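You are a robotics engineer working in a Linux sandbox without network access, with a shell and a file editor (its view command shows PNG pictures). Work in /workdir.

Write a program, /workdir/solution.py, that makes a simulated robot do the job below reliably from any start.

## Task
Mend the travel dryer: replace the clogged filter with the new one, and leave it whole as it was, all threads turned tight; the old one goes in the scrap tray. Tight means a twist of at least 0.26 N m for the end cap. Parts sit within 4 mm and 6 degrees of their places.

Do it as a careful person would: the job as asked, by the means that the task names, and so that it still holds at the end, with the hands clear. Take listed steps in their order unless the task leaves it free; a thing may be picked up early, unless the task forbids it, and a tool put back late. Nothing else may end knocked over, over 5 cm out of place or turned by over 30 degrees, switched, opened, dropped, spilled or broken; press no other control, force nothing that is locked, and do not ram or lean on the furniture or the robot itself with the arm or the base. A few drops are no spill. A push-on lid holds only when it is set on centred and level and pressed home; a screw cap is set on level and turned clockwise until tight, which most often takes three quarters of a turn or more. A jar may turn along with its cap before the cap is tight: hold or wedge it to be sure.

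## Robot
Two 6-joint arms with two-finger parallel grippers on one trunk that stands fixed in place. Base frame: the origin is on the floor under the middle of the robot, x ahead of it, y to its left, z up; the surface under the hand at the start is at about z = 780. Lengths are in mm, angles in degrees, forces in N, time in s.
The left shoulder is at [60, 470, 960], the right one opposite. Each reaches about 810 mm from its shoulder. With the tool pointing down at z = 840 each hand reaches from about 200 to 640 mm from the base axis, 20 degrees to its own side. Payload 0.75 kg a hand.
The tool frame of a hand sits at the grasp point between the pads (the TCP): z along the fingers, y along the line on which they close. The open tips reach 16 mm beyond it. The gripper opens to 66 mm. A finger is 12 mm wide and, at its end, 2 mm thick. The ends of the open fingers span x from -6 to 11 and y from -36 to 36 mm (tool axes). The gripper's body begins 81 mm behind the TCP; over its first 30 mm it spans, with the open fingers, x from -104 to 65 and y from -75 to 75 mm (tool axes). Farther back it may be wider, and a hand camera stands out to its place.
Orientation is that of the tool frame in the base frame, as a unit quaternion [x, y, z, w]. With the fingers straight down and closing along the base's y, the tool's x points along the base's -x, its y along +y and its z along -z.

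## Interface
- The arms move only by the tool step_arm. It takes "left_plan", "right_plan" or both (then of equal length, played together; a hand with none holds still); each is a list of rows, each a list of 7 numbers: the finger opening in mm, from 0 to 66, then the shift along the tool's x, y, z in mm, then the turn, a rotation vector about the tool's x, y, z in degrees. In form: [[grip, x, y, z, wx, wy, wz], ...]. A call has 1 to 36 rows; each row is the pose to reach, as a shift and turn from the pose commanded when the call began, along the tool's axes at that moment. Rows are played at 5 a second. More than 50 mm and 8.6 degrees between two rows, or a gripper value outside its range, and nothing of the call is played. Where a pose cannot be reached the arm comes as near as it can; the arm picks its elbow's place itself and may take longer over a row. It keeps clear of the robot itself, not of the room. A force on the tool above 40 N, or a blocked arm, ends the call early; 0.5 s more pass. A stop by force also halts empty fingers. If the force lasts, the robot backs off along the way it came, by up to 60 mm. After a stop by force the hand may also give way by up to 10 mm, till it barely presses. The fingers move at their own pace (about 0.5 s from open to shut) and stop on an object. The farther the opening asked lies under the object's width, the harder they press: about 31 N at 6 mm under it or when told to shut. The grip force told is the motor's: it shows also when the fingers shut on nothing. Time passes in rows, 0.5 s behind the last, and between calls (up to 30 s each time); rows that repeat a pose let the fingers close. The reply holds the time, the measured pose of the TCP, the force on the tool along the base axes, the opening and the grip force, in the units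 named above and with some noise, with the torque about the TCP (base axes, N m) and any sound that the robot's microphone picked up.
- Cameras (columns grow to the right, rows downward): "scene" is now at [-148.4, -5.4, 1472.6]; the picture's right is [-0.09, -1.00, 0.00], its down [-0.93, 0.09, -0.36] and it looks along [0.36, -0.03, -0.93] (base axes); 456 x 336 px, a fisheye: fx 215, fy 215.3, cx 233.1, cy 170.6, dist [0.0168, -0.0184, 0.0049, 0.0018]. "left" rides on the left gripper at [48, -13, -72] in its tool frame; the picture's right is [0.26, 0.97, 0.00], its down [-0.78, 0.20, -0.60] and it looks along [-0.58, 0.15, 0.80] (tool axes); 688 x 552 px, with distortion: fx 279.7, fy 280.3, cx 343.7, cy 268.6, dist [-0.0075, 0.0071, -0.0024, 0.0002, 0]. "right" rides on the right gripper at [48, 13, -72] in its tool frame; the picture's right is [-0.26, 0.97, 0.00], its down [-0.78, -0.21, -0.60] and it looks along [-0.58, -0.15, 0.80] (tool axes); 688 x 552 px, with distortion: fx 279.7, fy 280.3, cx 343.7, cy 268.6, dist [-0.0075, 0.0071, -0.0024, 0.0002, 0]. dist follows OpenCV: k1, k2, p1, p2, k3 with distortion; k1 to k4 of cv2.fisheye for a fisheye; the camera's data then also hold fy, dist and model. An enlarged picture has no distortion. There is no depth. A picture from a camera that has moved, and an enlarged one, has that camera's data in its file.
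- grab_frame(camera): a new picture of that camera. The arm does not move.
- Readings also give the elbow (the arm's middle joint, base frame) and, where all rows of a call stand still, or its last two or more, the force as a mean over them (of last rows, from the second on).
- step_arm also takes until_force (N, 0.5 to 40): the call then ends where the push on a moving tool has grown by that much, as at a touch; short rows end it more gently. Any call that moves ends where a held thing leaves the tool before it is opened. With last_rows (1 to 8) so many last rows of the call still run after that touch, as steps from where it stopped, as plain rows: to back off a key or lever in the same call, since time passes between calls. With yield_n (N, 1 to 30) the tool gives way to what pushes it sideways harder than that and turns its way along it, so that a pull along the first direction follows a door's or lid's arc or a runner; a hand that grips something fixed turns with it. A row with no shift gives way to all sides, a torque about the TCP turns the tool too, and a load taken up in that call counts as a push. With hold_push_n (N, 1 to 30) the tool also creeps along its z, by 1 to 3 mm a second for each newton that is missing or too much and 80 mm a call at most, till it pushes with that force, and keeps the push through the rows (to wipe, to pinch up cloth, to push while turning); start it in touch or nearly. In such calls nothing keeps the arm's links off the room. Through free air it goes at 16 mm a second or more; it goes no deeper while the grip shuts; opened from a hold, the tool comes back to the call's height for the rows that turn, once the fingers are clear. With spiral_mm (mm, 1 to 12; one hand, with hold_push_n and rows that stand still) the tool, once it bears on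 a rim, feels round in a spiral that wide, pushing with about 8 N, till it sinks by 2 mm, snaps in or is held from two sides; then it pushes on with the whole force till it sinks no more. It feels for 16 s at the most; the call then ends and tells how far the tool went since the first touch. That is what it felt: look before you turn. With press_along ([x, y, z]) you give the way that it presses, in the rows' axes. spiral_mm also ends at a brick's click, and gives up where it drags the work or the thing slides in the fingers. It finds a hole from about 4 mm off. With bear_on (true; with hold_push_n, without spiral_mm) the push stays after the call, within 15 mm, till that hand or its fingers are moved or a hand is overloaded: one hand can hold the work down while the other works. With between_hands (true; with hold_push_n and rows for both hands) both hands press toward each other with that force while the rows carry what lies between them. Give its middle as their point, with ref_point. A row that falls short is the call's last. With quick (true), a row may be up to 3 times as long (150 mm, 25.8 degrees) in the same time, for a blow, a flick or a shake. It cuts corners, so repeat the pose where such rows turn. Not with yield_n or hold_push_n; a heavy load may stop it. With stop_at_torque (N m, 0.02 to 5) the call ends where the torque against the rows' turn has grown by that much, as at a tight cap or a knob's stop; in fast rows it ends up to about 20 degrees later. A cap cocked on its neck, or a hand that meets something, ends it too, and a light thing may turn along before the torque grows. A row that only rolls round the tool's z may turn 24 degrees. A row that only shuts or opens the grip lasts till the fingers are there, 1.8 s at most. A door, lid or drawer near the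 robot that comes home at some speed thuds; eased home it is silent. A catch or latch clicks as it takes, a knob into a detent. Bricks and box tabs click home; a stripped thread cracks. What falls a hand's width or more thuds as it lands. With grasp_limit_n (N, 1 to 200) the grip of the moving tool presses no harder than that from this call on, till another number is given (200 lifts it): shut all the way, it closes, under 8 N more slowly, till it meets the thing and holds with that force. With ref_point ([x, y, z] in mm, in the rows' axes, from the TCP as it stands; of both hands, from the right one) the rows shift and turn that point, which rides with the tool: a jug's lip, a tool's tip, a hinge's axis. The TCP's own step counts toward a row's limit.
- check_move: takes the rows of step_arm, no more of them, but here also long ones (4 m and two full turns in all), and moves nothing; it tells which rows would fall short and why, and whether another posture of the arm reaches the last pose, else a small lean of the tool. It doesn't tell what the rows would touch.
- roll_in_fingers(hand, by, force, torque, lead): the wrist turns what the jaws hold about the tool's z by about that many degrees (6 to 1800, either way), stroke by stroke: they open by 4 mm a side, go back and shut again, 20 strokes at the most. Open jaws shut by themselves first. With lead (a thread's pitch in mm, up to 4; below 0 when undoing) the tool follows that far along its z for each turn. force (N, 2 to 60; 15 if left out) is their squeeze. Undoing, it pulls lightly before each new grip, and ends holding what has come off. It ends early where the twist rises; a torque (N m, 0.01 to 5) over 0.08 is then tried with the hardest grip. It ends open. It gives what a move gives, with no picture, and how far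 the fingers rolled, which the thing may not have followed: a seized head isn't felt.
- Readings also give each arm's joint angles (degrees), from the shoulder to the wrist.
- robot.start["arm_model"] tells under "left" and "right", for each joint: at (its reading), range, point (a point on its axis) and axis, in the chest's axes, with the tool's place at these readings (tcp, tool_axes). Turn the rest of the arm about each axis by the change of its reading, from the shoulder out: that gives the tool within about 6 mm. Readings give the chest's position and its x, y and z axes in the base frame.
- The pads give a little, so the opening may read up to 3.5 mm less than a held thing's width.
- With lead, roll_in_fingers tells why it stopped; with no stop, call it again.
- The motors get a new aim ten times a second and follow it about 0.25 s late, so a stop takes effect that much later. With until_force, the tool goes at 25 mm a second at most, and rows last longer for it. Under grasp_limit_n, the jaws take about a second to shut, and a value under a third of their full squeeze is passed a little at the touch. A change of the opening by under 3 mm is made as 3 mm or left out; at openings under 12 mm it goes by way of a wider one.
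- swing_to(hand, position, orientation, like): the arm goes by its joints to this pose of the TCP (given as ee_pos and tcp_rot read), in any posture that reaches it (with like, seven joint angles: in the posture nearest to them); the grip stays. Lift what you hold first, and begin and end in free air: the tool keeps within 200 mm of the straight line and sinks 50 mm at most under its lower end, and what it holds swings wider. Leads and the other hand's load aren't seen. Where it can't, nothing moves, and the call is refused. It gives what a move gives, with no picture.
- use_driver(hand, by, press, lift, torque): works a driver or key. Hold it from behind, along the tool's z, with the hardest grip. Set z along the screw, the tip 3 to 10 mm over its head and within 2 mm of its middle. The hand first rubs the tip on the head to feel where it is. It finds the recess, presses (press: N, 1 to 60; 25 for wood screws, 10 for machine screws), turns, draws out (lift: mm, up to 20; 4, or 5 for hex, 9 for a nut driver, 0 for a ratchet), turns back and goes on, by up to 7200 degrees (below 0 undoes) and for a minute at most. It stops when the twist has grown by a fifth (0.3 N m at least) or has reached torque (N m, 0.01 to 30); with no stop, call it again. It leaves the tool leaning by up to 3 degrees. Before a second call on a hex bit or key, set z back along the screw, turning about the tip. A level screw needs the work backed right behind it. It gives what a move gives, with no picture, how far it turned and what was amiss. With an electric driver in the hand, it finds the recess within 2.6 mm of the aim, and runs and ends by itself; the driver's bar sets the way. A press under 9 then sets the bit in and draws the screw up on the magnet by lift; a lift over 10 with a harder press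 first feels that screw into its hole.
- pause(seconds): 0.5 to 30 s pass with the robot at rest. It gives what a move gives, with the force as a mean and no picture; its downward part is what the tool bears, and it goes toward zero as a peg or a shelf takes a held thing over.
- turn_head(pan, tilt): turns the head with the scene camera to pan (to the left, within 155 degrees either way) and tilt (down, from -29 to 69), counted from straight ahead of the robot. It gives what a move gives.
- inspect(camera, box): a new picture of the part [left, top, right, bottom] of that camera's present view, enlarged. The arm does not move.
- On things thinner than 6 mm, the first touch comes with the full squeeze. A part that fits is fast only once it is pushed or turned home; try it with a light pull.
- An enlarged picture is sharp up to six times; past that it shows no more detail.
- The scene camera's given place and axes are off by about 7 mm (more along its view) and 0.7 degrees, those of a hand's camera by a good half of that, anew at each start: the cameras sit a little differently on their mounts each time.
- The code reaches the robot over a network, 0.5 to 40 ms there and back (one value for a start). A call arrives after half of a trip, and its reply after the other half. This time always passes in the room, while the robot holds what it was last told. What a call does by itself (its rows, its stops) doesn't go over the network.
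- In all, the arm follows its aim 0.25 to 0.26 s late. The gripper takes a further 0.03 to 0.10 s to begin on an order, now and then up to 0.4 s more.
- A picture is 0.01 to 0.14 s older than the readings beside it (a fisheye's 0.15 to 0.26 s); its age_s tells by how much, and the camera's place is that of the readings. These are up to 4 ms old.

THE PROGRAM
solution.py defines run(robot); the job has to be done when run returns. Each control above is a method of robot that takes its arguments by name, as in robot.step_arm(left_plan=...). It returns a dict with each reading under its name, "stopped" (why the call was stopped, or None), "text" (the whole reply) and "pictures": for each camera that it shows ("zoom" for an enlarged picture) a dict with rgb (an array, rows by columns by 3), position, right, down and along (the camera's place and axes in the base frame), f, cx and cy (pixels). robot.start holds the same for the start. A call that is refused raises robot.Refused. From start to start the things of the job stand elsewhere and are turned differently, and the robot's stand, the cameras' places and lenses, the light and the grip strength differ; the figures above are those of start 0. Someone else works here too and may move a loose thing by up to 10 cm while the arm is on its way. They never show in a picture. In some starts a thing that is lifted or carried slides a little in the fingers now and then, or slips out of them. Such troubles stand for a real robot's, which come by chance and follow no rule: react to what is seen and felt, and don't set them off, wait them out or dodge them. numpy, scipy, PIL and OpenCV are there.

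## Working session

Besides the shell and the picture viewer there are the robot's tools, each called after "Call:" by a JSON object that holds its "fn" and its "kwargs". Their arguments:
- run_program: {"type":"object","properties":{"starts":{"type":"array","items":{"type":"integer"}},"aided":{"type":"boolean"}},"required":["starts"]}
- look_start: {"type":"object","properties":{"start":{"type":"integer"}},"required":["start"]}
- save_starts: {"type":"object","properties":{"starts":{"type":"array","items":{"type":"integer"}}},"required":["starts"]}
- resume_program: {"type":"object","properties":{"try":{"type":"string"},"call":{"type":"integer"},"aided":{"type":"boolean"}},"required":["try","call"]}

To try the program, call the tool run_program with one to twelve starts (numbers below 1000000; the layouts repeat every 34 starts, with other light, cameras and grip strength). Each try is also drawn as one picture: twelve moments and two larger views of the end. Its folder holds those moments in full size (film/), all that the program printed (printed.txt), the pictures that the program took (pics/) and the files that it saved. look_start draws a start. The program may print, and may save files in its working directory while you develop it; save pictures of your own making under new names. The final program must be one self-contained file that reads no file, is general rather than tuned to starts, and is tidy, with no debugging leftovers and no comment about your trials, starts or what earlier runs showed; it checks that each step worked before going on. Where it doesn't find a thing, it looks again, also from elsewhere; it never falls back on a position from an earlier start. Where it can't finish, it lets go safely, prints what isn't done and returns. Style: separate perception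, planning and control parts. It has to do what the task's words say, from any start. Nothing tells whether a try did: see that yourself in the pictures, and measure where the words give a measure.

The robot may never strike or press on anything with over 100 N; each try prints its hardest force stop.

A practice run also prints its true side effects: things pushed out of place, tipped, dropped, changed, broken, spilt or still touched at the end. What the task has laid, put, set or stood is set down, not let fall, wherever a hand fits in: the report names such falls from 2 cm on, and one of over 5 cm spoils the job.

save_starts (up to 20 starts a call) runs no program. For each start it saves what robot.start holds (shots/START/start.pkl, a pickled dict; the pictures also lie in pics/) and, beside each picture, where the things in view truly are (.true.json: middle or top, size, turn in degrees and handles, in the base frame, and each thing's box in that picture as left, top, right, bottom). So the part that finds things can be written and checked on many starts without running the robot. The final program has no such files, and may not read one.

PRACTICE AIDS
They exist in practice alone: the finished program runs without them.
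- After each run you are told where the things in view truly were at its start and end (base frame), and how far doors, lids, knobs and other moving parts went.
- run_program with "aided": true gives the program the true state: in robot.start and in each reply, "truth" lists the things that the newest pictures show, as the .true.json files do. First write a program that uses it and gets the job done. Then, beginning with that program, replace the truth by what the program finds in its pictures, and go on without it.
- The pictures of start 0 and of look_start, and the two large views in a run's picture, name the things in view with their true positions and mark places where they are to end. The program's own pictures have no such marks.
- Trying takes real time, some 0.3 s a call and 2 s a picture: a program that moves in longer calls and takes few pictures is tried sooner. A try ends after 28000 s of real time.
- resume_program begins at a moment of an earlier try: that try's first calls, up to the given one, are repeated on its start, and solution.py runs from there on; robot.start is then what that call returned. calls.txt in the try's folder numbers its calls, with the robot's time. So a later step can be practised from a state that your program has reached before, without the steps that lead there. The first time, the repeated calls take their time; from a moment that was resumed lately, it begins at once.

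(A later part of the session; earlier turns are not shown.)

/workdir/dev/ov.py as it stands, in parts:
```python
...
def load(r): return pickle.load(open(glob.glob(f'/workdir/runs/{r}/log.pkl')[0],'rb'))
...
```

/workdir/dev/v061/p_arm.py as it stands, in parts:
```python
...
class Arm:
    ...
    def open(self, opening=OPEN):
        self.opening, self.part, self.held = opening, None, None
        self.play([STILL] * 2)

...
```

```bash
cd /workdir; cat dev/p_view.py dev/p_finger.py; cat dev/x_dev.py; cat dev/mk.sh; cat dev/t26.py; cat dev/t21.py; cat dev/y16.py
```

```text
# ======================================================================================================================
# Perception: cameras and edges
# ======================================================================================================================

class View:
    """A picture with its camera model, placed in the base frame or in a tool frame."""

    def __init__(self, picture, position=None, axes=None):
        self.rgb = np.asarray(picture["rgb"], np.float32)
        self.position = np.array(picture["position"] if position is None else position, float)
        self.axes = picture_axes(picture) if axes is None else axes
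        self.focal = np.array([picture["f"], picture.get("fy", picture["f"])], float)
        self.centre = np.array([picture["cx"], picture["cy"]], float)
        self.dist = picture.get("dist")
        self.fisheye = picture.get("model") == "fisheye"
        self.size = np.array(self.rgb.shape[1::-1])
        self.blockers = []
        self.smooth = cv2.GaussianBlur(self.rgb, (0, 0), 0.8)
        self.grey = self.smooth.mean(axis=2)
        self.red = self.smooth[..., 0] - self.smooth[..., 1]

    def project(self, points):
        local = (np.asarray(points, float) - self.position) @ self.axes.T
        xy, depth = local[..., :2], local[..., 2:]
        radius = np.maximum(np.linalg.norm(xy, axis=-1, keepdims=True), 1e-9)
        if self.fisheye:
            theta = np.arctan2(radius, depth)
            xy = xy / radius * theta * np.polyval([*self.dist[::-1], 1], theta ** 2)
        else:
            xy = xy / np.maximum(depth, 1.0)
            if self.dist is not None:
                k1, k2, p1, p2 = self.dist[:4]
                x, y = xy[..., :1], xy[..., 1:]
                r2 = np.minimum(x * x + y * y, 4.0)
                xy = xy * (1 + k1 * r2 + k2 * r2 * r2) + np.concatenate(
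                    [2 * p1 * x * y + p2 * (r2 + 2 * x * x), p1 * (r2 + 2 * y * y) + 2 * p2 * x * y], -1)
        return self.centre + self.focal * xy

    def rays(self, pixels):
        """Unit directions through pixels."""
        xy = ((np.asarray(pixels, float) - self.centre) / self.focal).reshape(-1, 1, 2)
        if self.dist is not None:
            undistort = cv2.fisheye.undistortPoints if self.fisheye else cv2.undistortPoints
            xy = undistort(xy, np.eye(3), np.asarray(self.dist, float))
        rays = np.column_stack([xy.reshape(-1, 2), np.ones(len(xy))]) @ self.axes
        return (rays / np.linalg.norm(rays, axis=1, keepdims=True)).reshape(np.shape(pixels)[:-1] + (3,))

    def contains(self, pixels, margin=3):
        return np.all((pixels > margin) & (pixels < self.size - 1 - margin), axis=-1)

    def shows(self, points):
        """Which points lie in the picture with nothing known in front of them."""
        seen = self.contains(self.project(points))
        for blocker in self.blockers:
            seen &= ~blocker.hides(points, self)
        return seen

    def normals(self, points, tangents, outwards):
        """Pixels of edge points, and the edges' unit normals there, pointing to the outward side."""
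        pixels = self.project(points)
        along = self.project(points + 0.05 * tangents) - pixels
        normals = np.column_stack([-along[:, 1], along[:, 0]])
        normals /= np.maximum(np.linalg.norm(normals, axis=1, keepdims=True), 1e-9)
        side = np.sum(normals * (self.project(points + 0.05 * outwards) - pixels), axis=1)
        return pixels, normals * np.where(side < 0, -1.0, 1.0)[:, None]

    def jacobian(self, points, normals, pivot):
        """How far the points move along the normals (pixels) per mm of shift and per degree about the pivot."""
        pixels = self.project(points)
        shift = np.column_stack([np.sum((self.project(points + step) - pixels) * normals, axis=1) * 100
                                 for step in np.eye(3) * 0.01])
        return np.hstack([shift, np.cross(points - pivot, shift) * np.pi / 180])


def picture_axes(picture):
    return Rotation.from_matrix([picture["right"], picture["down"], picture["along"]]).as_matrix()


def sample(image, pixels):
    """Bilinear values of an image at an array of pixels."""
    grid = np.asarray(pixels, np.float32).reshape(len(pixels), -1, 2)
    values = cv2.remap(image, grid, None, cv2.INTER_LINEAR, borderMode=cv2.BORDER_REPLICATE)
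    return values.reshape(np.shape(pixels)[:-1] + image.shape[2:])


# What changes across an edge, seen from inside outward.
ANY, DARK_INSIDE, RED_INSIDE, RED_OUTSIDE = range(4)


def edge_response(cue, grey_step, red_step):
    signed = (cue == DARK_INSIDE) * grey_step + (1.0 * (cue == RED_OUTSIDE) - (cue == RED_INSIDE)) * red_step
    return signed + (cue == ANY) * np.sqrt(grey_step ** 2 + 0.5 * red_step ** 2)


def find_edges(view, pixels, normals, cues, reach):
    """Offset along each normal to the best matching edge within reach, and that edge's contrast."""
    offsets = np.arange(-reach - 2.0, reach + 2.01, 0.5)
    tangents = np.column_stack([-normals[:, 1], normals[:, 0]])
    grid = (pixels[:, None, None] + offsets[None, :, None, None] * normals[:, None, None]
            + np.array([-2.0, -1.0, 0.0, 1.0, 2.0])[None, None, :, None] * tangents[:, None, None])
    grey, red = (sample(image, grid).mean(axis=2) for image in (view.grey, view.red))
    response = edge_response(cues[:, None], grey[:, 4:] - grey[:, :-4], red[:, 4:] - red[:, :-4])
    offsets, level = offsets[2:-2], grey[:, 2:-2] + 25
    middle = response[:, 1:-1]
    peak = (middle >= response[:, :-2]) & (middle > response[:, 2:])
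    merit = np.sqrt(np.clip(middle / level[:, 1:-1], 0, 0.4)) * np.exp(-0.5 * (offsets[1:-1] / reach) ** 2) * peak
    rows, best = np.arange(len(pixels)), merit.argmax(axis=1) + 1
    before, at, after = (response[rows, best + k] for k in (-1, 0, 1))
    fraction = np.clip(0.5 * (after - before) / np.maximum(2 * at - before - after, 1e-6), -0.5, 0.5)
    contrast = np.where(merit.max(axis=1) > 0, at / level[rows, best], 0.0)
    return offsets[best] + 0.5 * fraction, contrast


def robust_step(jacobian, offsets, weights, scale, prior_weight, prior_pull):
    """Gauss-Newton step that discounts offsets beyond the scale, with a diagonal prior."""
    step = np.zeros(jacobian.shape[1])
    for _ in range(4):
        w = weights / (1 + ((offsets - jacobian @ step) / scale) ** 2) ** 2 / max(scale, 1.0) ** 2
        step = np.linalg.solve(jacobian.T @ (jacobian * w[:, None]) + np.diag(prior_weight),
                               jacobian.T @ (w * offsets) + prior_weight * prior_pull)
    return step


# Outline of the finger on the tool's +y side, with y counted from its pad: start, end, outward direction.
FINGER_EDGES = [((8.89, 3.17, 14.92), (16.64, 19.02, -22.74), (1, 0, 0)),
                ((9.62, -0.06, 15.92), (-0.91, -0.06, 15.96), (0, -1, 0.3)),
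                ((-0.91, -0.06, 15.96), (-22.23, 5.88, -42.74), (-1, -1, 0))]
FINGER_HULL = np.array([[11, -0.5, 17], [-2, -0.5, 17], [11, 4, 17], [-2, 4, 17],
                        [21, 0, -40], [21, 32, -40], [-24, 4, -45], [-24, 25, -45]], float)


def finger_points(local, opening, side):
    return (np.asarray(local, float) + [0, opening / 2, 0]) * [1, side, 1]


def finger_outline(opening):
    points, tangents, outwards = [], [], []
    for side in (-1, 1):
        for (start, end, outward), fractions in zip(FINGER_EDGES, (
                np.linspace(0.04, 0.9, 24), np.linspace(0.2, 0.85, 10), np.linspace(0.04, 0.9, 24))):
            start, end = finger_points(start, opening, side), finger_points(end, opening, side)
            points.append(start + np.outer(fractions, end - start))
            tangents.append(np.tile(unit(end - start), (len(fractions), 1)))
            outwards.append(np.tile(np.multiply(outward, [1, side, 1]), (len(fractions), 1)))
    return np.vstack(points), np.vstack(tangents), np.vstack(outwards)


def calibrate_mount(view, opening):
    """Move a tool-frame view till the open fingers' outline fits. Returns the share of it that was matched."""
    points, tangents, outwards = finger_outline(opening)
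    given_position, given_axes = view.position.copy(), view.axes.copy()
    normals = view.normals(points, tangents, outwards)[1]
    shade = cv2.GaussianBlur(np.log(view.grey + 10), (0, 0), view.focal[0] / 140)
    across, along = np.arange(-9, 9.1, 1.0), np.arange(-14, 14.1, 3.5)
    shifts = np.stack(np.meshgrid(across, across, along), -1).reshape(-1, 3) @ view.axes
    pixels = view.project(points[None] - shifts[:, None])
    gap = normals * view.focal[0] / 95
    contrast = np.clip(sample(shade, pixels + gap) - sample(shade, pixels - gap), -0.3, 0.6)
    view.position = given_position + shifts[np.argmax((contrast * view.contains(pixels)).sum(axis=1))]
    cues = np.full(len(points), DARK_INSIDE)
    for reach in (10, 8, 6, 4, 3, 2, 2):
        pixels, normals = view.normals(points, tangents, outwards)
        offsets, contrast = find_edges(view, pixels, normals, cues, reach)
        seen = view.contains(pixels) & (contrast > 0.08)
        pull = np.r_[given_position - view.position, turn_vector(given_axes.T @ view.axes)]
        step = robust_step(-view.jacobian(points, normals, view.position), offsets, seen * 1.0, reach / 3,
                           np.array([0.02, 0.02, 0.02, 1.5, 1.5, 1.5]), pull)
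        view.position = view.position + step[:3]
        view.axes = view.axes @ turn(step[3:]).T
    return float(np.mean((seen & (np.abs(offsets) < 1.0))[view.contains(pixels)]))


class Fingers:
    """A hand's fingers, as something that hides things from its camera."""

    def __init__(self, tcp, axes, opening):
        self.tcp, self.axes, self.opening = tcp, axes, opening

    def hides(self, points, view):
        pixels = view.project(points)
        hidden = np.zeros(len(points), bool)
        for side in (-1, 1):
            corners = view.project(self.tcp + finger_points(FINGER_HULL, self.opening, side) @ self.axes.T)
            hull = cv2.convexHull(corners.astype(np.float32))
            for i in np.flatnonzero(side * (points - self.tcp) @ self.axes[:, 1] > self.opening / 2 - 1.0):
                hidden[i] |= cv2.pointPolygonTest(hull, tuple(map(float, pixels[i])), True) > -4
        return hidden


# ---- dev hooks
import pickle, functools, os, traceback, inspect as _inspect
np.set_printoptions(precision=1, suppress=True, linewidth=220)
_LOG = []; _T = {}; _N = [0]; _OUT = open('dev.txt', 'w'); _DEPTH = [0]; _JOB = [None]
def _p(*a): print('%3d' % _N[0] + ' ' * _DEPTH[0], *a, file=_OUT, flush=True)
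_call = Rig.call
def _c(self, name, **kw):
    r = _call(self, name, **kw); _N[0] += 1
    for t in r.get('truth', []) or []:
        if 'centre' in t: _T[t['name']] = t
    extra = [l for l in r.get('text', '').split('\n') if l.strip() and not l.startswith(('left_', 'right_', 'chest', 'head', 'time_s', 'left joints', 'right joints'))] if name == 'step_arm' else []
    if extra: _p('!', *extra)
    if name in ('inspect', 'grab_frame'):
        for pic in r['pictures'].values(): _LOG.append(dict(n=_N[0], cam=kw['camera'], pic=pic, read={k: v for k, v in self.readings.items() if k not in ('pictures', 'text', 'truth')}, truth=dict(_T), fits=[]))
    return r
Rig.call = _c
def _dump(f): return dict(rims=f.shape.rims, walls=f.shape.walls, solids=f.shape.solids, origin=f.origin.copy(), axis=f.axis.copy(), q=f.quality)
def _logged(fn):
    def w(view, guess, *a, **k):
        _IN[0] += 1
        try: f = fn(view, guess, *a, **k)
        finally: _IN[0] -= 1
        who = _inspect.stack()[1].function
        if view.blockers and who != 'onto_level' and not _IN[0]:
            who = {'locate_dryer': 'see_dryer', 'locate_on_dryer': 'see_on', 'locate_whole_dryer': 'sizeup_dryer'}.get(fn.__name__, who); g = f
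            _LOG[-1]['view'] = (view.position, view.axes)
            _LOG[-1]['fits'].append(dict(who=who, guess=_dump(guess), fit=_dump(g), args=[[p.name for p in x] if isinstance(x, list) else getattr(x, 'name', x) for x in a], blockers=[_dump(b) if isinstance(b, Placed) else (b.tcp, b.axes, b.opening) for b in view.blockers]))
            arm = _JOB[0].arms[_LOG[-1]['cam']]; t = g.relative_to(*arm.pose)
            _p('#%d' % (len(_LOG) - 1), who, 'q%.2f' % g.quality, g.origin, 'd', g.origin - guess.origin, 'tilt', swing(UP, g.axis)[:2], 'tool', t.origin, swing(-UP, t.axis)[:2])
        return f
    return w
_IN = [0]; _BEST = []
locate, locate_dryer, locate_on_dryer, identify, locate_askew, locate_whole_dryer = map(_logged, (locate, locate_dryer, locate_on_dryer, identify, locate_askew, locate_whole_dryer))
def _state(arm):
    r = arm.rig.readings; s = arm.side
    return '%s t%.0f' % (s[0], r['time_s']), arm.pose[0], 'F', r[s + '_wrist_force'], 'M', r[s + '_moment'], 'w', r[s + '_grip_width'], r[s + '_grip_force'], 'sw%.0f' % arm.swivel
def _wrap(cls, name, before=None, after=None):
    fn = getattr(cls, name, None)
    if fn is None: return
    @functools.wraps(fn)
    def w(self, *a, **k):
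        if before: before(self, name, a)
        _DEPTH[0] += 1
        try: r = fn(self, *a, **k)
        except Trouble as e:
            if not hasattr(e, 'shown'): e.shown = 1; _p('RAISED', name, repr(e), _truth())
            raise
        finally: _DEPTH[0] -= 1
        if after: after(self, name, a, r)
        return r
    setattr(cls, name, w)
def _short(x): return x.name if isinstance(x, Part) else x.side if isinstance(x, Arm) else x.origin if isinstance(x, Placed) else x
def _truth():
    return ' '.join('%s%s/%s/%s' % (k, [int(v) for v in _T[n]['centre']], int(_T[n]['yaw']), _T[n].get('tilt')) for k, n in (('cap', 'end cap'), ('cov', 'mesh cover'), ('old', 'clogged filter'), ('new', 'new filter'), ('dry', 'cordless travel dryer')) if n in _T).replace(', ', ',')
for _n in [n for n, f in vars(Job).items() if callable(f) and not n.startswith(('_', 'place_of', 'use', 'overviews', 'look_for', 'draw_off', 'next_step', 'grip_anew', 'reach_round', 'take_', 'carry_stance', 'size_up', 'get_clear', 'do', 'work', 'undone', 'put_down', 'turn_cap', 'top_from'))]:
    _wrap(Job, _n, lambda s, n, a: _p('>', n, *[_short(x) for x in a if not callable(x)]), lambda s, n, a, r: _p('<', n, _short(r) if r is not None else '', _truth() if n in ('lift', 'set_down', 'bring', 'fit', 'screw_on', 'survey', 'search') else '') if r is not None or n in ('lift', 'set_down', 'fit', 'screw_on', 'survey', 'search') else None)
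_wrap(Arm, 'creep', None, lambda s, n, a, r: _p('creep', r, 'err', s.pose[0] - a[0], '%.1f' % np.linalg.norm(turn_vector(a[1] @ s.pose[1].T)), *_state(s)))
for _n in ('spin', 'touch_down', 'grip', 'back_off'): _wrap(Arm, _n, None, lambda s, n, a, r: _p(n, *[round(float(x), 1) for x in a if np.isscalar(x)], *_state(s), _truth()[:28] if n == 'grip' else ''))
_wrap(Job, 'turn_cap', None, lambda s, n, a, r: _p('screwed %.0f' % s.screwed, 'slant %.1f' % angle_between(a[0].pose[1] @ a[2], UP)))
_wrap(Bench, 'held_over_dryer', None, lambda s, n, a, r: _p('over', np.array(r), _truth()[:28]))
_dr = dryer_rise
def dryer_rise(a, b, m):
    r = _dr(a, b, m); _LOG[-1]['rise'] = m; _p('#%d' % (len(_LOG) - 1), 'rise', r, _truth()); return r
_ft = follow_tray
def follow_tray(view, guess):
    r = _ft(view, guess); _LOG[-1]['tray'] = (view.position, view.axes, guess, [_dump(b) if isinstance(b, Placed) else (b.tcp, b.axes, b.opening) for b in view.blockers], r); _p('#%d' % (len(_LOG) - 1), 'follow_tray', guess, r); return r
_wrap(Bench, 'in_tray', None, lambda s, n, a, r: _p('in_tray', r, '%.0f' % level_distance(s.place_of(a[0]).origin, s.tray), _T.get('scrap tray', {}).get('centre'), _T.get('clogged filter', {}).get('centre')))
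_wrap(Arm, 'calibrate', None, lambda s, n, a, r: _p('calib %.2f' % r, s.camera.position))
_wrap(Arm, 'learn_tilt', None, lambda s, n, a, r: _p('tilt', s.tilt))
_init = Job.__init__
def _i(self, robot): _JOB[0] = self; _init(self, robot)
Job.__init__ = _i
_run = run
def run(robot):
    try: _run(robot)
    except Exception: _p(traceback.format_exc()); print(traceback.format_exc()[-300:])
    finally: pickle.dump(_LOG, open('log.pkl', 'wb'))
#!/bin/bash
# mk.sh [extra files]: final build without arguments; "x_dev.py" adds the logging hooks
cd /workdir/dev; cat p_head.py p_view.py p_finger.py p_round.py p_shapes.py p_scene.py p_plan.py p_arm.py p_job.py "$@" > ../solution.py; python3 -m pyflakes ../solution.py 2>/dev/null; python3 -m py_compile ../solution.py
import sys; sys.argv=sys.argv[:1]
exec(open('/workdir/dev/ov.py').read())
s=pickle.load(open('/workdir/shots/0/start.pkl','rb'));print(s['arm_model']['left']['range'],s['arm_model']['left']['at'])
ims=[]
for run,k in (('060_start300',26),('061_start322',25)):
    e=load(run)[k];v=logview(e);f=e['fits'][0];v.blockers=blockers(f);g=undump(f['guess'])
    for r in (23.8,24.1,24.4,24.7,25.0):
        sh=Shape(COVER_SHAPE.rims+[(r,0,ANY),(r,22.1,ANY)],COVER_SHAPE.walls,COVER_SHAPE.solids[:1]+[(r+.1,26.2,0,26.2,22.1)])
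        fit=locate(v,Placed(sh,g.origin+24*UP,-UP),(35,15,8));print(run,r,'%.2f %.2f'%(fit.quality,beyond_chance(v,fit)),fit.origin,fit.axis)
        if r==24.4: ims.append(overlay(v,[fit],s=1.1))
mont(ims,2)
import sys,glob,pickle,time,os; sys.path.insert(0,'/workdir')
from solution import *
if not os.path.exists('/tmp/layouts.pkl'):
    D={}
    for d in sorted(sum((glob.glob(f'/workdir/runs/{a}') for a in ('02[678]_*','03[024]_*','025_*')),[])):
        n=int(d.split('_start')[1])
        if n in D or not glob.glob(d+'/log.pkl'): continue
        L=pickle.load(open(d+'/log.pkl','rb'));D[n]=([e['pic'] for e in L if e['cam']=='scene'][1:4],{k:v for e in L[::-1] for k,v in e['truth'].items()})
    pickle.dump(D,open('/tmp/layouts.pkl','wb'))
D=pickle.load(open('/tmp/layouts.pkl','rb'));rng=np.random.default_rng(0)
class R: start={}
tot=np.zeros(4)
for n in sorted(D):
    if len(sys.argv)>1 and n%2!=int(sys.argv[1]): continue
    pics,T=D[n];job=Job(R);b=job.bench;t=time.time()
    b.top=TopView([View(p) for p in pics],*OVERVIEW);dr=find_dryer(b.top,b.fitted);b.dryer_in_top=dr.origin;b.dryer=np.array([*T['end cap']['centre'][:2],920.])
    b.handle=find_handle(b.top,dr);b.tray_in_top=find_tray(b.top);b.leaflet_in_top=find_leaflet(b.top,dr.origin)
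    b.loose[NEW_FILTER]=Placed(FILTER_SHAPE,np.array(T['new filter']['centre'])-11*UP,UP);out=[]
    st,sw=job.strokes(lambda s:b.parking(s.side,s.lean,CAP) is not None)
    def note(side,lean,p,part):
        s=rated_stance(side,lean,p+part.pinch*UP,b.obstacles)[1];out.append('%s%d/%d(%d,%d)g%d'%(side[0],lean,s.swivel,p[0],p[1],clearance(*s.pose(p+part.pinch*UP),b.obstacles)))
    p=b.parking(st.side,st.lean,CAP);note(st.side,st.lean,p,CAP);b.forget(CAP);b.loose[CAP]=Placed(CAP_SHAPE,p,UP)
    pl=b.place_of(COVER);s,l=next((s,l) for s,l in plan_take_off(pl.at(16),UP) if b.parking(s.side,l,COVER) is not None)
    p=b.parking(s.side,l,COVER);note(s.side,l,p,COVER);b.forget(COVER);b.loose[COVER]=Placed(COVER_SHAPE,p,UP)
    s=job.carry_stance(OLD_FILTER,b.tray);note(s.side,s.lean,b.tray,OLD_FILTER)
    s=job.carry_stance(NEW_FILTER,b.dryer);note(s.side,s.lean,b.loose[NEW_FILTER].origin,NEW_FILTER)
    room=free_room(b.top);fails=[]
    for k,part in enumerate((CAP,COVER)):
        home=b.loose[part].origin.copy();f=m=0
        while m<25:
            a=rng.uniform(0,6.3);q=home+rng.uniform(40,100)*np.array([np.cos(a),np.sin(a),0])
            if b.top.value(room,(q-b.shift)[None,:2]).item()<32: continue
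            m+=1;b.loose[part].origin=q
            try: job.carry_stance(part,b.dryer) if part is COVER else job.strokes(lambda s:rated_stance(s.side,s.lean,q+10*UP,b.obstacles))
            except Trouble: f+=1;fails.append((part.name[0],int(q[0]),int(q[1])))
        b.loose[part].origin=home;tot[2*k:2*k+2]+=f,m
    print(n,*out,len(fails),*fails[:2],'%.0fs'%(time.time()-t),flush=True)
print(tot)

_st = Bench.see_tray; _k = [0, 0]
def _see_tray(self, arm):
    r = _st(self, arm); _k[0] += 1
    return r + [105, 0, -4] if _k[0] == 1 else r
Bench.see_tray = _see_tray
_sc = Bench.see_cap
def _see_cap(self, arm, cap):
    _k[1] += 1
    if _k[1] == 2 or (self.fitted == MENDED and len(_k) == 2 and not _k.append(1)): raise Trouble("injected")
    return _sc(self, arm, cap)
Bench.see_cap = _see_cap
```

```bash
cd /workdir; grep -n "" runs/061_start322/dev.txt | sed -n '45,110p' | cut -c1-230; cat dev/ov.py
```

```text
45: 69   spin 310.1 l t118 [411.3  72.4 967.3] F [1.6, -1.8, 4.8] M [0.0, -0.05, -0.05] w 55.9 23.7 sw155 
46: 69  screwed -158 slant 0.2
47: 69  > comes_off left
48: 77   creep True err [-0.5  0.4 -0.5] 0.6 l t124 [410.8  72.8 981.8] F [-3.5, 4.9, -3.2] M [-0.05, -0.11, -0.02] w 55.9 22.8 sw154
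49: 78   #14 rise 0 cap[409,72,972]/77/1 cov[409,71,932]/-79/0 new[373,201,799]/-95/0 dry[421,12,872]/-79/0
50: 78  < comes_off True 
51: 78  > lift left
52: 80   #15 see_held q0.63 [413.1  70.1 987.5] d [ 0.1  0.5 -0.1] tilt [-1.6 -1.3] tool [ 0.6 -0.3 19.4] [0.1 0.6]
53: 80  < lift  cap[411,70,997]/77/1 cov[409,71,932]/-79/0 new[373,201,799]/-95/0 dry[421,12,872]/-79/0
54: 80  > park left
55: 80   > hover left [315.3 332.8 780. ]
56: 81    spin -154.7 l t128 [ 413.    72.3 1011.9] F [2.0, -2.8, -0.1] M [0.03, -0.01, -0.03] w 55.9 23.1 sw0 
57: 84    #16 see_held q0.69 [315.5 332.5 826.5] d [-0.   0.1 -0.1] tilt [-0.5 -0.9] tool [ 0.7 -0.2 19.5] [-0.2  0.6]
58: 84   < hover Stance(side='left', lean=0.6394995836558929, swivel=0) 
59: 84   > set_down left Stance(side='left', lean=0.6394995836558929, swivel=0) [315.3 332.8 780. ]
60: 86     ! stopped in row 9 (left hand): the force on the tool changed by as much as was asked; the commanded pose now lies on the row's line, as far along as the tool got
61: 87     ! stopped in row 3 (left hand): the force on the tool changed by as much as was asked; the commanded pose now lies on the row's line, as far along as the tool got
62: 87    touch_down 50.0 4.0 l t138 [316.5 331.2 799.1] F [-0.6, 0.4, 1.4] M [-0.12, -0.07, -0.07] w 55.9 23.4 sw-0 
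63: 91    #17 see_part q0.62 [316.4 330.8 780.1] d [ 0.3 -0.4  0.5] tilt [-0.6  0.2] tool [-5.  -0.8 62.3] [ 0.8 -0.7]
64: 91   < set_down  cap[316,329,788]/-56/0 cov[409,71,932]/-79/0 new[373,201,799]/-95/0 dry[421,12,872]/-79/0
65: 91 > take mesh cover Stance(side='left', lean=20, swivel=0)
66: 95  #18 sizeup_dryer q0.60 [410.5  72.4 917.3] d [ 0.4 -0.8 -2.7] tilt [-0.3 -0.3] tool [ -6.   -1.7 117.6] [ 0.2 20.7]
67: 95  tilt [-1.3 -1.   0. ]
68: 95  #18 see_on q0.63 [410.2  71.5 916.3] d [-0.3 -1.  -1. ] tilt [ 0.2 -0.1] tool [ -6.9  -2.5 118.7] [-0.  20.8]
69:100  creep True err [ 0.5 -1.  -0.2] 0.4 l t161 [408.5  74.2 965.3] F [0.4, -0.1, 0.5] M [-0.11, -0.04, 0.0] w 65.9 0.1 sw0
70:101  #19 see_dryer q0.56 [410.3  73.  916.5] d [ 0.3  0.1 -0.6] tilt [0.1 0.2] tool [15.1  0.6 46.5] [ 0.1 20.7]
71:101  #19 see_on q0.68 [409.9  72.1 915.7] d [-0.4 -0.9 -0.8] tilt [0.2 0.2] tool [15.  -0.3 47.3] [-0.1 20.7]
72:108  creep True err [-0.4 -0.1 -1. ] 0.1 l t168 [407.5  74.3 939.2] F [0.5, -0.1, 0.9] M [0.05, 0.01, -0.01] w 65.9 0.0 sw-0
73:109  grip 15.0 l t170 [406.9  74.9 937. ] F [-1.3, 1.2, 3.2] M [-0.09, 0.09, -0.04] w 52.7 13.1 sw-0 cap[316,329,788]/-56/0 cov[4
74:109  > lift left
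75:120   creep True err [ 0.2 -0.4  0.3] 0.1 l t180 [407.1  74.5 976.1] F [-0.4, -0.3, -3.6] M [-0.1, -0.08, -0.02] w 52.7 13.6 sw-0
76:122   #20 see_held q0.76 [409.5  71.3 989.8] d [ 0.  -0.1  0.4] tilt [-0.1 -0.1] tool [ 3.2 -0.1 21. ] [ 0.  19.7]
77:122  < lift  cap[316,329,788]/-56/0 cov[408,71,1006]/-79/0 old[409,71,931]/-79/0 new[373,201,799]/-95/0 dry[421,12,872]/-79/0
78:122 < take left 
79:122 > park left
80:122  > hover left [299.6 -67.5 780. ]
81:124   ! stopped in row 8 (left hand): the held thing left the tool; the commanded pose is now the measured one
82:124   RAISED hover Trouble('the left arm was stopped: stopped in row 8 (left hand): the held thing left the tool; the commanded pose is now the measured one') cap[316,329,788]/-56/0 cov[271,-22,792]/158/180 old[409,71,931]/-79/
83:125 > survey
84:133 < survey  cap[316,329,788]/-56/0 cov[271,-22,792]/158/180 old[409,71,931]/-79/0 new[373,201,799]/-95/0 dry[421,12,872]/-79/0
85:133 > search mesh cover
86:133  > search_table mesh cover [301.2 -63.6 845.2]
87:136   #25 search_table q0.48 [275.7 -20.8 769.9] d [ 22.4   2.8 -14.1] tilt [-0.2  0.6] tool [-30.   21.7 125.2] [1.2 0.8]
88:136  < search_table True 
89:136 < search  cap[316,329,788]/-56/0 cov[271,-22,792]/158/180 old[409,71,931]/-79/0 new[373,201,799]/-95/0 dry[421,12,872]/-79/0
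90:136 > scrap_filter
91:136  in_tray False 283 [344.0, -196.0, 793.0] [409.0, 71.0, 931.0]
92:136  > take clogged filter Stance(side='right', lean=30, swivel=0.0)
93:142   #26 sizeup_dryer q0.59 [412.4  66.8 914.9] d [ 2.  -6.2 -5.1] tilt [-2.9 -2.6] tool [ 14.1  -4.8 113.9] [ 3.8 31.6]
94:142   tilt [ 3.8 -1.   0. ]
95:145   #27 sizeup_dryer q0.61 [407.6  72.  915.8] d [-0.  -0.2 -4.2] tilt [-0.2  0.1] tool [  9.8  -0.  115.4] [ 0.1 30.8]
96:145   tilt [ 3.8 -1.3  0. ]
97:145   #27 see_on q0.79 [407.4  72.  915.9] d [-0.2 -0.   0.1] tilt [-0.2  0.3] tool [ 10.4   0.2 115.3] [-0.1 31.1]
98:149   creep True err [ 1.3 -1.1 -1.1] 0.5 r t241 [406.7  67.4 961.7] F [2.9, 4.9, 1.2] M [-0.06, 0.09, 0.01] w 65.9 0.0 sw-0
99:150   #28 see_dryer q0.55 [410.4  69.7 916.2] d [ 2.5 -2.6  0.2] tilt [0.2 0.3] tool [19.1 -1.6 41.5] [-0.6 29.7]
100:150   #28 see_on q0.73 [409.9  69.8 916.1] d [-0.4  0.1 -0.1] tilt [0.1 0.3] tool [19.3 -1.2 41.5] [-0.7 29.7]
101:155   creep True err [-1.1  0.2 -1.7] 0.3 r t246 [406.5  66.2 937.2] F [3.2, 5.0, 0.9] M [-0.13, 0.0, 0.0] w 65.9 0.0 sw0
102:156   grip 15.0 r t248 [406.6  65.2 936.6] F [1.3, 3.0, 1.0] M [0.07, -0.07, 0.0] w 43.5 13.0 sw0 cap[316,329,788]/-56/0 cov[2
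103:156   > lift right
104:164    creep True err [ 1.1  0.8 -0.1] 0.4 r t256 [407.7  66.  973.9] F [4.2, 7.6, 0.6] M [0.0, 0.03, -0.01] w 43.5 12.9 sw0
105:166    #29 see_held q0.92 [410.1  69.6 990.1] d [ 0.4  0.1 -1.8] tilt [-1.7  1.3] tool [ 5.8 -0.3 22.4] [ 0.  32.3]
106:166   < lift  cap[316,329,788]/-56/0 cov[271,-22,792]/158/180 old[409,71,1005]/-82/2 new[373,201,799]/-95/0 dry[421,12,872]/-79/0
107:166  < take right 
108:166  > hover right [ 342.7 -205.   784. ]
109:169   #30 see_held q0.93 [ 343.7 -205.9  830. ] d [-0.7 -0.1 -3.3] tilt [-0.1  2.9] tool [ 8.2 -0.3 24.7] [ 0.  35.7]
110:169  < hover Stance(side='right', lean=32.34094348033729, swivel=-30) 
"""ov.py RUNDIR scale cols idx... : overlays of logged fits -> /tmp/v.png"""
exec(open('/workdir/dev/tl.py').read())
def undump(d): return Placed(Shape(d['rims'],d['walls'],d['solids']),d['origin'],d['axis'],d['q'])
def logview(e):
    return View(e['pic'],*e['view']) if 'view' in e else View(e['pic'])
def blockers(f): return [undump(b) if isinstance(b,dict) else Fingers(*b) for b in f['blockers']]
def draw(e,s,txt=''):
    v=logview(e);im=overlay(v,[],s=s,txt=txt+' '+' '.join('%s %.2f'%(f['who'][4:],f['fit']['q']) for f in e['fits']))
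    for f in e['fits']:
        v.blockers=blockers(f);P,u,n,c=undump(f['fit']).edges(v)
        if not len(P): continue
        o,ct=find_edges(v,u,n,c,2)
        for x,oo,cc in zip(u,o,ct): cv2.circle(im,tuple(np.round(((x+.5)*s-.5)*16).astype(int)),12,(0,255,0) if abs(oo)<1 and cc>.04 else (255,0,255),-1,cv2.LINE_AA,4)
    return im
def load(r): return pickle.load(open(glob.glob(f'/workdir/runs/{r}/log.pkl')[0],'rb'))
if __name__=='__main__' and len(sys.argv)>3:
    ims=[];L=load(sys.argv[1])
    for a in sys.argv[4:]:
        if ':' in a: r,a=a.split(':');L=load(r)
        ims.append(draw(L[int(a)],float(sys.argv[2]),a))
    mont(ims,int(sys.argv[3]))
```

```bash
cd /workdir; grep -n "" runs/060_start300/dev.txt | sed -n '45,100p' | cut -c1-230; python3 - <<'E'
import pickle
s=pickle.load(open('/workdir/shots/0/start.pkl','rb'));print(s['arm_model']['left']);print([k for k in s])
E
```

```text
45: 63  screwed -158 slant 0.3
46: 63  > comes_off left
47: 70   creep True err [ 1.1  0.4 -0.4] 0.7 l t120 [290.5 117.  981.7] F [1.7, -2.5, -1.2] M [-0.03, 0.03, -0.02] w 55.7 26.5 sw155
48: 71   #15 rise 0 cap[293,116,973]/71/1 cov[292,115,932]/-88/0 new[292,281,799]/-83/0 dry[294,54,872]/-88/0
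49: 71  < comes_off True 
50: 71  > lift left
51: 73   #16 see_held q0.63 [ 290.4  117.4 1002.6] d [-0.   0.5  0.4] tilt [0.6 0.4] tool [-0.5 -0.  13.7] [-0.   0.1]
52: 73  < lift  cap[293,116,1007]/72/1 cov[292,115,932]/-88/0 new[292,281,799]/-83/0 dry[294,54,872]/-88/0
53: 73  > park left
54: 73   > hover left [308.4 422.4 780. ]
55: 74    spin -155.2 l t124 [ 290.3  117.  1019.7] F [1.6, -3.9, 0.5] M [-0.02, 0.03, 0.0] w 55.7 27.0 sw0 
56: 77    #17 see_held q0.72 [311.7 423.3 827. ] d [ 2.1 -0.5  0.3] tilt [-0.5 -0.9] tool [-2.6 -0.1 13.5] [ 0.1 -0.2]
57: 77   < hover Stance(side='left', lean=0.06587673583013627, swivel=0) 
58: 77   > set_down left Stance(side='left', lean=0.06587673583013627, swivel=0) [308.4 422.4 780. ]
59: 79     ! stopped in row 8 (left hand): the force on the tool changed by as much as was asked; the commanded pose now lies on the row's line, as far along as the tool got
60: 80     ! stopped in row 3 (left hand): the force on the tool changed by as much as was asked; the commanded pose now lies on the row's line, as far along as the tool got
61: 80    touch_down 50.0 4.0 l t133 [307.  421.9 797.2] F [0.6, -1.2, 2.3] M [0.09, -0.16, 0.03] w 55.0 25.1 sw0 
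62: 84    #18 see_part q0.67 [309.3 420.  781.4] d [-0.2 -1.3 -2.3] tilt [0.6 0. ] tool [-11.4  -1.1  62. ] [-0.7 -1.7]
63: 84   < set_down  cap[310,420,788]/-37/0 cov[292,115,932]/-88/0 new[292,281,799]/-83/0 dry[294,54,872]/-88/0
64: 84 > take mesh cover Stance(side='left', lean=20, swivel=0)
65: 88  #19 sizeup_dryer q0.70 [290.7 118.9 922.6] d [1.8 0.4 2.6] tilt [ 0.3 -0.7] tool [ -8.2   0.9 115.8] [-0.7 20.7]
66: 88  tilt [2.9 0.1 0. ]
67: 88  #19 see_on q0.72 [291.4 118.1 921.4] d [ 0.7 -0.8 -1.1] tilt [ 0.5 -0.6] tool [ -9.1   2.4 117.2] [-1.5 20.8]
68: 95  creep True err [-0.8  0.1 -1. ] 0.2 l t157 [286.9 121.1 969.9] F [0.2, 0.1, 1.3] M [0.02, 0.05, 0.03] w 66.0 0.1 sw0
69: 96  #20 see_dryer q0.66 [290.9 119.  922.4] d [ 1.6  0.6 -0.1] tilt [ 0.2 -0. ] tool [12.6  2.1 46. ] [-0.  20.2]
70: 96  #20 see_on q0.66 [291.5 118.4 921.5] d [ 0.6 -0.6 -0.8] tilt [0.2 0. ] tool [12.1  2.3 47.1] [ 0.  20.2]
71:101  creep True err [-0.   0.5  0.4] 0.2 l t163 [289.8 121.4 946.4] F [-0.4, 0.1, 1.1] M [0.04, 0.01, -0.02] w 66.0 0.0 sw-0
72:102  grip 15.0 l t164 [289.6 121.2 944.6] F [-1.1, 1.3, 2.4] M [-0.07, 0.11, 0.01] w 52.6 12.6 sw0 cap[310,420,788]/-37/0 cov[2
73:102  > lift left
74:112   creep True err [-0.4  0.3  1.2] 0.2 l t174 [289.2 121.5 984.2] F [0.7, -0.6, -2.4] M [-0.09, -0.04, -0.02] w 52.6 13.5 sw0
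75:114   #21 see_held q0.85 [291.7 118.  996.3] d [ 0.7 -0.2 -0. ] tilt [-0.5 -0.5] tool [ 4.2  0.5 23.1] [-0.2 19.3]
76:114  < lift  cap[310,420,788]/-37/0 cov[293,115,1007]/-87/1 old[292,115,931]/-87/0 new[292,281,799]/-83/0 dry[294,54,872]/-88/0
77:114 < take left 
78:114 > park left
79:114  > hover left [422.4 278.8 780. ]
80:116   ! heard: thud stopped in row 4 (left hand): the held thing left the tool; the commanded pose is now the measured one
81:116   RAISED hover Trouble('the left arm was stopped: stopped in row 4 (left hand): the held thing left the tool; the commanded pose is now the measured one') cap[310,420,788]/-37/0 cov[513,229,792]/-154/180 old[292,115,931]/-8
82:117 > survey
83:125 < survey  cap[310,420,788]/-37/0 cov[513,229,792]/-154/180 old[292,115,931]/-87/0 new[292,281,799]/-83/0 dry[294,54,872]/-88/0
84:125 > search mesh cover
85:125  > search_table mesh cover [419.9 280.  926.2]
86:128   #26 search_table q0.56 [516.3 235.6 780.7] d [15.   7.4 -3.3] tilt [ 0.3 -1.3] tool [ 30.7  11.5 108.4] [-0.6 19.6]
87:133   #27 search_table q0.04 [395.7 148.1 794.6] d [-4.2 -0.4 10.6] tilt [0.  0.6] tool [53.5 -5.8 81.6] [ 0.7 39.2]
88:136   spin 106.5 l t211 [ 408.5  148.9 1033. ] F [6.4, -2.7, 0.9] M [0.03, -0.02, -0.01] w 66.0 0.1 sw4 
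89:151   #30 search_table q0.00 [730.9 555.8 784.2] d [0.  2.2 0.2] tilt [-0. -0.] tool [46.4  2.6 93.2] [-0.2 28.1]
90:168   #33 search_table q0.09 [471.2 277.4 799.1] d [ 5.9 -7.7 15.1] tilt [1.9 1. ] tool [31.2 -5.4 90. ] [-0.9 22.6]
91:173   #34 search_table q0.10 [664.1 290.2 795.5] d [ 11.  -33.9  11.5] tilt [ 1.  -0.9] tool [31.3  5.5 96.6] [ 2. 42.]
92:176   spin 75.9 l t286 [ 652.1  331.2 1019.9] F [5.2, -0.6, -0.4] M [0.0, 0.01, 0.03] w 66.0 0.1 sw-16 
93:179   #35 search_table q0.00 [760.4 545.2 784.2] d [0.5 1.2 0.2] tilt [-0. -0.] tool [60.1 -2.2 86.4] [ 0.4 37.9]
94:197   #38 search_table q0.70 [302.7 283.6 769.6] d [  2.9  33.  -14.4] tilt [ 0.3 -0.1] tool [ 42.   25.4 111.9] [-0.1 15.4]
95:201   #39 search_table q0.26 [513.8 191.7 781.2] d [ 4.7  0.1 -2.8] tilt [ 0.4 -0.4] tool [69.1  4.8 88.2] [-0.8 40.2]
96:241   #47 search_table q0.55 [617.8 546.4 793.4] d [20.5 15.5  9.4] tilt [0.4 1.1] tool [ 14.9  12.5 100.7] [-0.2 21.9]
97:253  < search_table False 
98:253  RAISED search Trouble("the mesh cover isn't found") cap[310,420,788]/-37/0 cov[513,229,792]/-154/180 old[292,115,931]/-87/0 new[292,281,799]/-83/0 dry[294,54,872]/-88/0
99:253 > survey
100:261 < survey  cap[310,420,788]/-37/0 cov[513,229,792]/-154/180 old[292,115,931]/-87/0 new[292,281,799]/-83/0 dry[294,54,872]/-88/0
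{'at': [60.87, 19.76, 0.01, 57.94, 0.03, 103.16, 60.6], 'range': [[-175.0, 175.0], [-104.0, 70.0], [0.0, 0.0], [2.0, 178.0], [-175.0, 175.0], [-105.0, 126.0], [-175.0, 175.0]], 'point': [[60.0, 470.0, -48.1], [60.0, 470.0, 0.0], [60.0, 470.0, 0.0], [136.6, 332.4, 262.2], [231.8, 161.7, 304.8], [279.3, 76.4, 326.1], [278.5, 77.7, 221.3]], 'axis': [[0.0, 0.0, -1.0], [0.8735, 0.4867, 0.0], [0.0, 0.0, 0.0], [0.8735, 0.4867, 0.0], [-0.4756, 0.8535, -0.2129], [0.8736, 0.4866, -0.0006], [0.0079, -0.013, 0.9999]], 'slides': [False, False, False, False, False, False, False], 'tcp': [277.8, 79.0, 126.4], 'tool_axes': [[-1.0, 0.004, 0.0072], [0.0041, 0.9999, 0.013], [-0.0071, 0.013, -0.9999]]}
['stopped', 'text', 'time_s', 'left_ee_pos', 'left_tcp_rot', 'left_wrist_force', 'left_moment', 'left_grip_width', 'left_grip_force', 'left_joint angles', 'left_elbow', 'right_ee_pos', 'right_tcp_rot', 'right_wrist_force', 'right_moment', 'right_grip_width', 'right_grip_force', 'right_joint angles', 'right_elbow', 'chest position', 'chest axes', 'head pan, tilt', 'pictures', 'arm_model']
```

```bash
cd /workdir; ls runs/061_start322 runs/061_start322/film | head -40; cat dev/tl.py; cat dev/sum.py
```

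```text
runs/061_start322:
calls.txt
dev.txt
film
film.png
log.pkl
pics
printed.txt
solution.py

runs/061_start322/film:
00_0s.png
01_78s.png
02_166s.png
03_326s.png
04_615s.png
05_836s.png
06_1108s.png
07_1450s.png
08_1879s.png
09_2115s.png
10_2443s.png
11_2775s.png
"""dev helpers: load perception modules, logs, overlays"""
import pickle,glob,sys,time
for f in ('p_head','p_view','p_finger','p_round','p_shapes','p_scene'):
    exec(open(f'/workdir/dev/{f}.py').read())
np.set_printoptions(precision=2,suppress=True,linewidth=170)
def toolpose(r,h): return np.array(r[h+'_ee_pos']),Rotation.from_quat(r[h+'_tcp_rot']).as_matrix()
def toolview(pic,r,h,mount=None):
    p,R=toolpose(r,h); ax=picture_axes(pic)@R
    if mount is None: return View(pic,R.T@(pic['position']-p),ax)
    return View(pic,mount[0],ax@mount[1])
def mount_of(pic,r,h):
    v=toolview(pic,r,h);a=v.axes.copy();p=v.position.copy();q=calibrate_mount(v,r[h+'_grip_width'])
    return (v.position,a.T@v.axes),q,v.position-p
def overlay(v,fits,s=1.0,g=1.5,txt=''):
    im=(255*(v.rgb[...,::-1]/255)**(1/g)).astype(np.uint8); im=cv2.resize(im,None,fx=s,fy=s,interpolation=cv2.INTER_CUBIC if s>1 else cv2.INTER_AREA)
    for k,f in enumerate(fits):
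        P,u,n,c=f.edges(v)
        if not len(P): continue
        o,ct=find_edges(v,u,n,c,2)
        for x,oo,cc in zip(u,o,ct):
            cv2.circle(im,tuple(np.round(((x+.5)*s-.5)*16).astype(int)),14,(0,255,0) if abs(oo)<1 and cc>.04 else (255,0,255),-1,cv2.LINE_AA,4)
    cv2.putText(im,txt,(3,14),0,.45,(0,255,255),1)
    return im
def mont(ims,cols,out='/tmp/v.png'):
    w=max(i.shape[1] for i in ims); H=max(i.shape[0] for i in ims)
    ims=[cv2.copyMakeBorder(i,0,H-i.shape[0],0,w-i.shape[1],0) for i in ims]
    while len(ims)%cols: ims.append(ims[0]*0)
    cv2.imwrite(out,np.vstack([np.hstack(ims[i:i+cols]) for i in range(0,len(ims),cols)]))
"""sum.py RUNGLOB: one summary per run"""
import sys,glob,re
for d in sorted(sum((glob.glob(f'/workdir/runs/{a}') for a in sys.argv[1:]),[]),key=lambda d:(d.split('_start')[0],int(d.split('_start')[1].split('_')[0]))):
    L=open(d+'/dev.txt').read().split('\n');qs={}
    for l in L:
        m=re.search(r'#\d+ (\w+) q([\d.]+)',l)
        if m: qs.setdefault(m[1].replace('see_','').replace('_dryer',''),[]).append(float(m[2]))
    st=[re.sub(r".*side='(.).*lean=(\d+).*\), (\d+).*",r'\1\2/\3',l) for l in L if '< strokes' in l]
    over=[re.search(r'over \[(.*?)\]',L[i-1]+L[i-2])  for i,l in enumerate(L) if '< bring' in l]
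    tw=[re.search(r"M \[(.*?)\]",L[i-2])[1].split(',')[2].strip() for i,l in enumerate(L) if "< tighten True" in l]
    F=max((sum(float(x)**2 for x in m[1].split(','))**.5,l[:3]) for l in L for m in [re.search(r'F \[(.*?)\]',l)] if m)
    print(d.split('/')[-1],' '.join(st),'on:',*['('+','.join(o[1].split())+')' for o in over if o],'Mz',*tw,'F%.0f@%s'%F,'q:',' '.join('%s%.2f'%(k[:4],min(v)) for k,v in qs.items()),'off?',''.join(l.split()[-1][0] for l in L if '< comes_off' in l),'tt',sum('> tighten' in l for l in L))
    for l in L:
        if 'RAISED' in l or 'Traceback' in l or ('!' in l[:12] and not re.search('as much as was asked|torque',l)): print('     ',re.sub(r'\s+',' ',l).replace('; the commanded pose is now the measured one','')[:int(230 if 'RAISED' in l else 130)])
```

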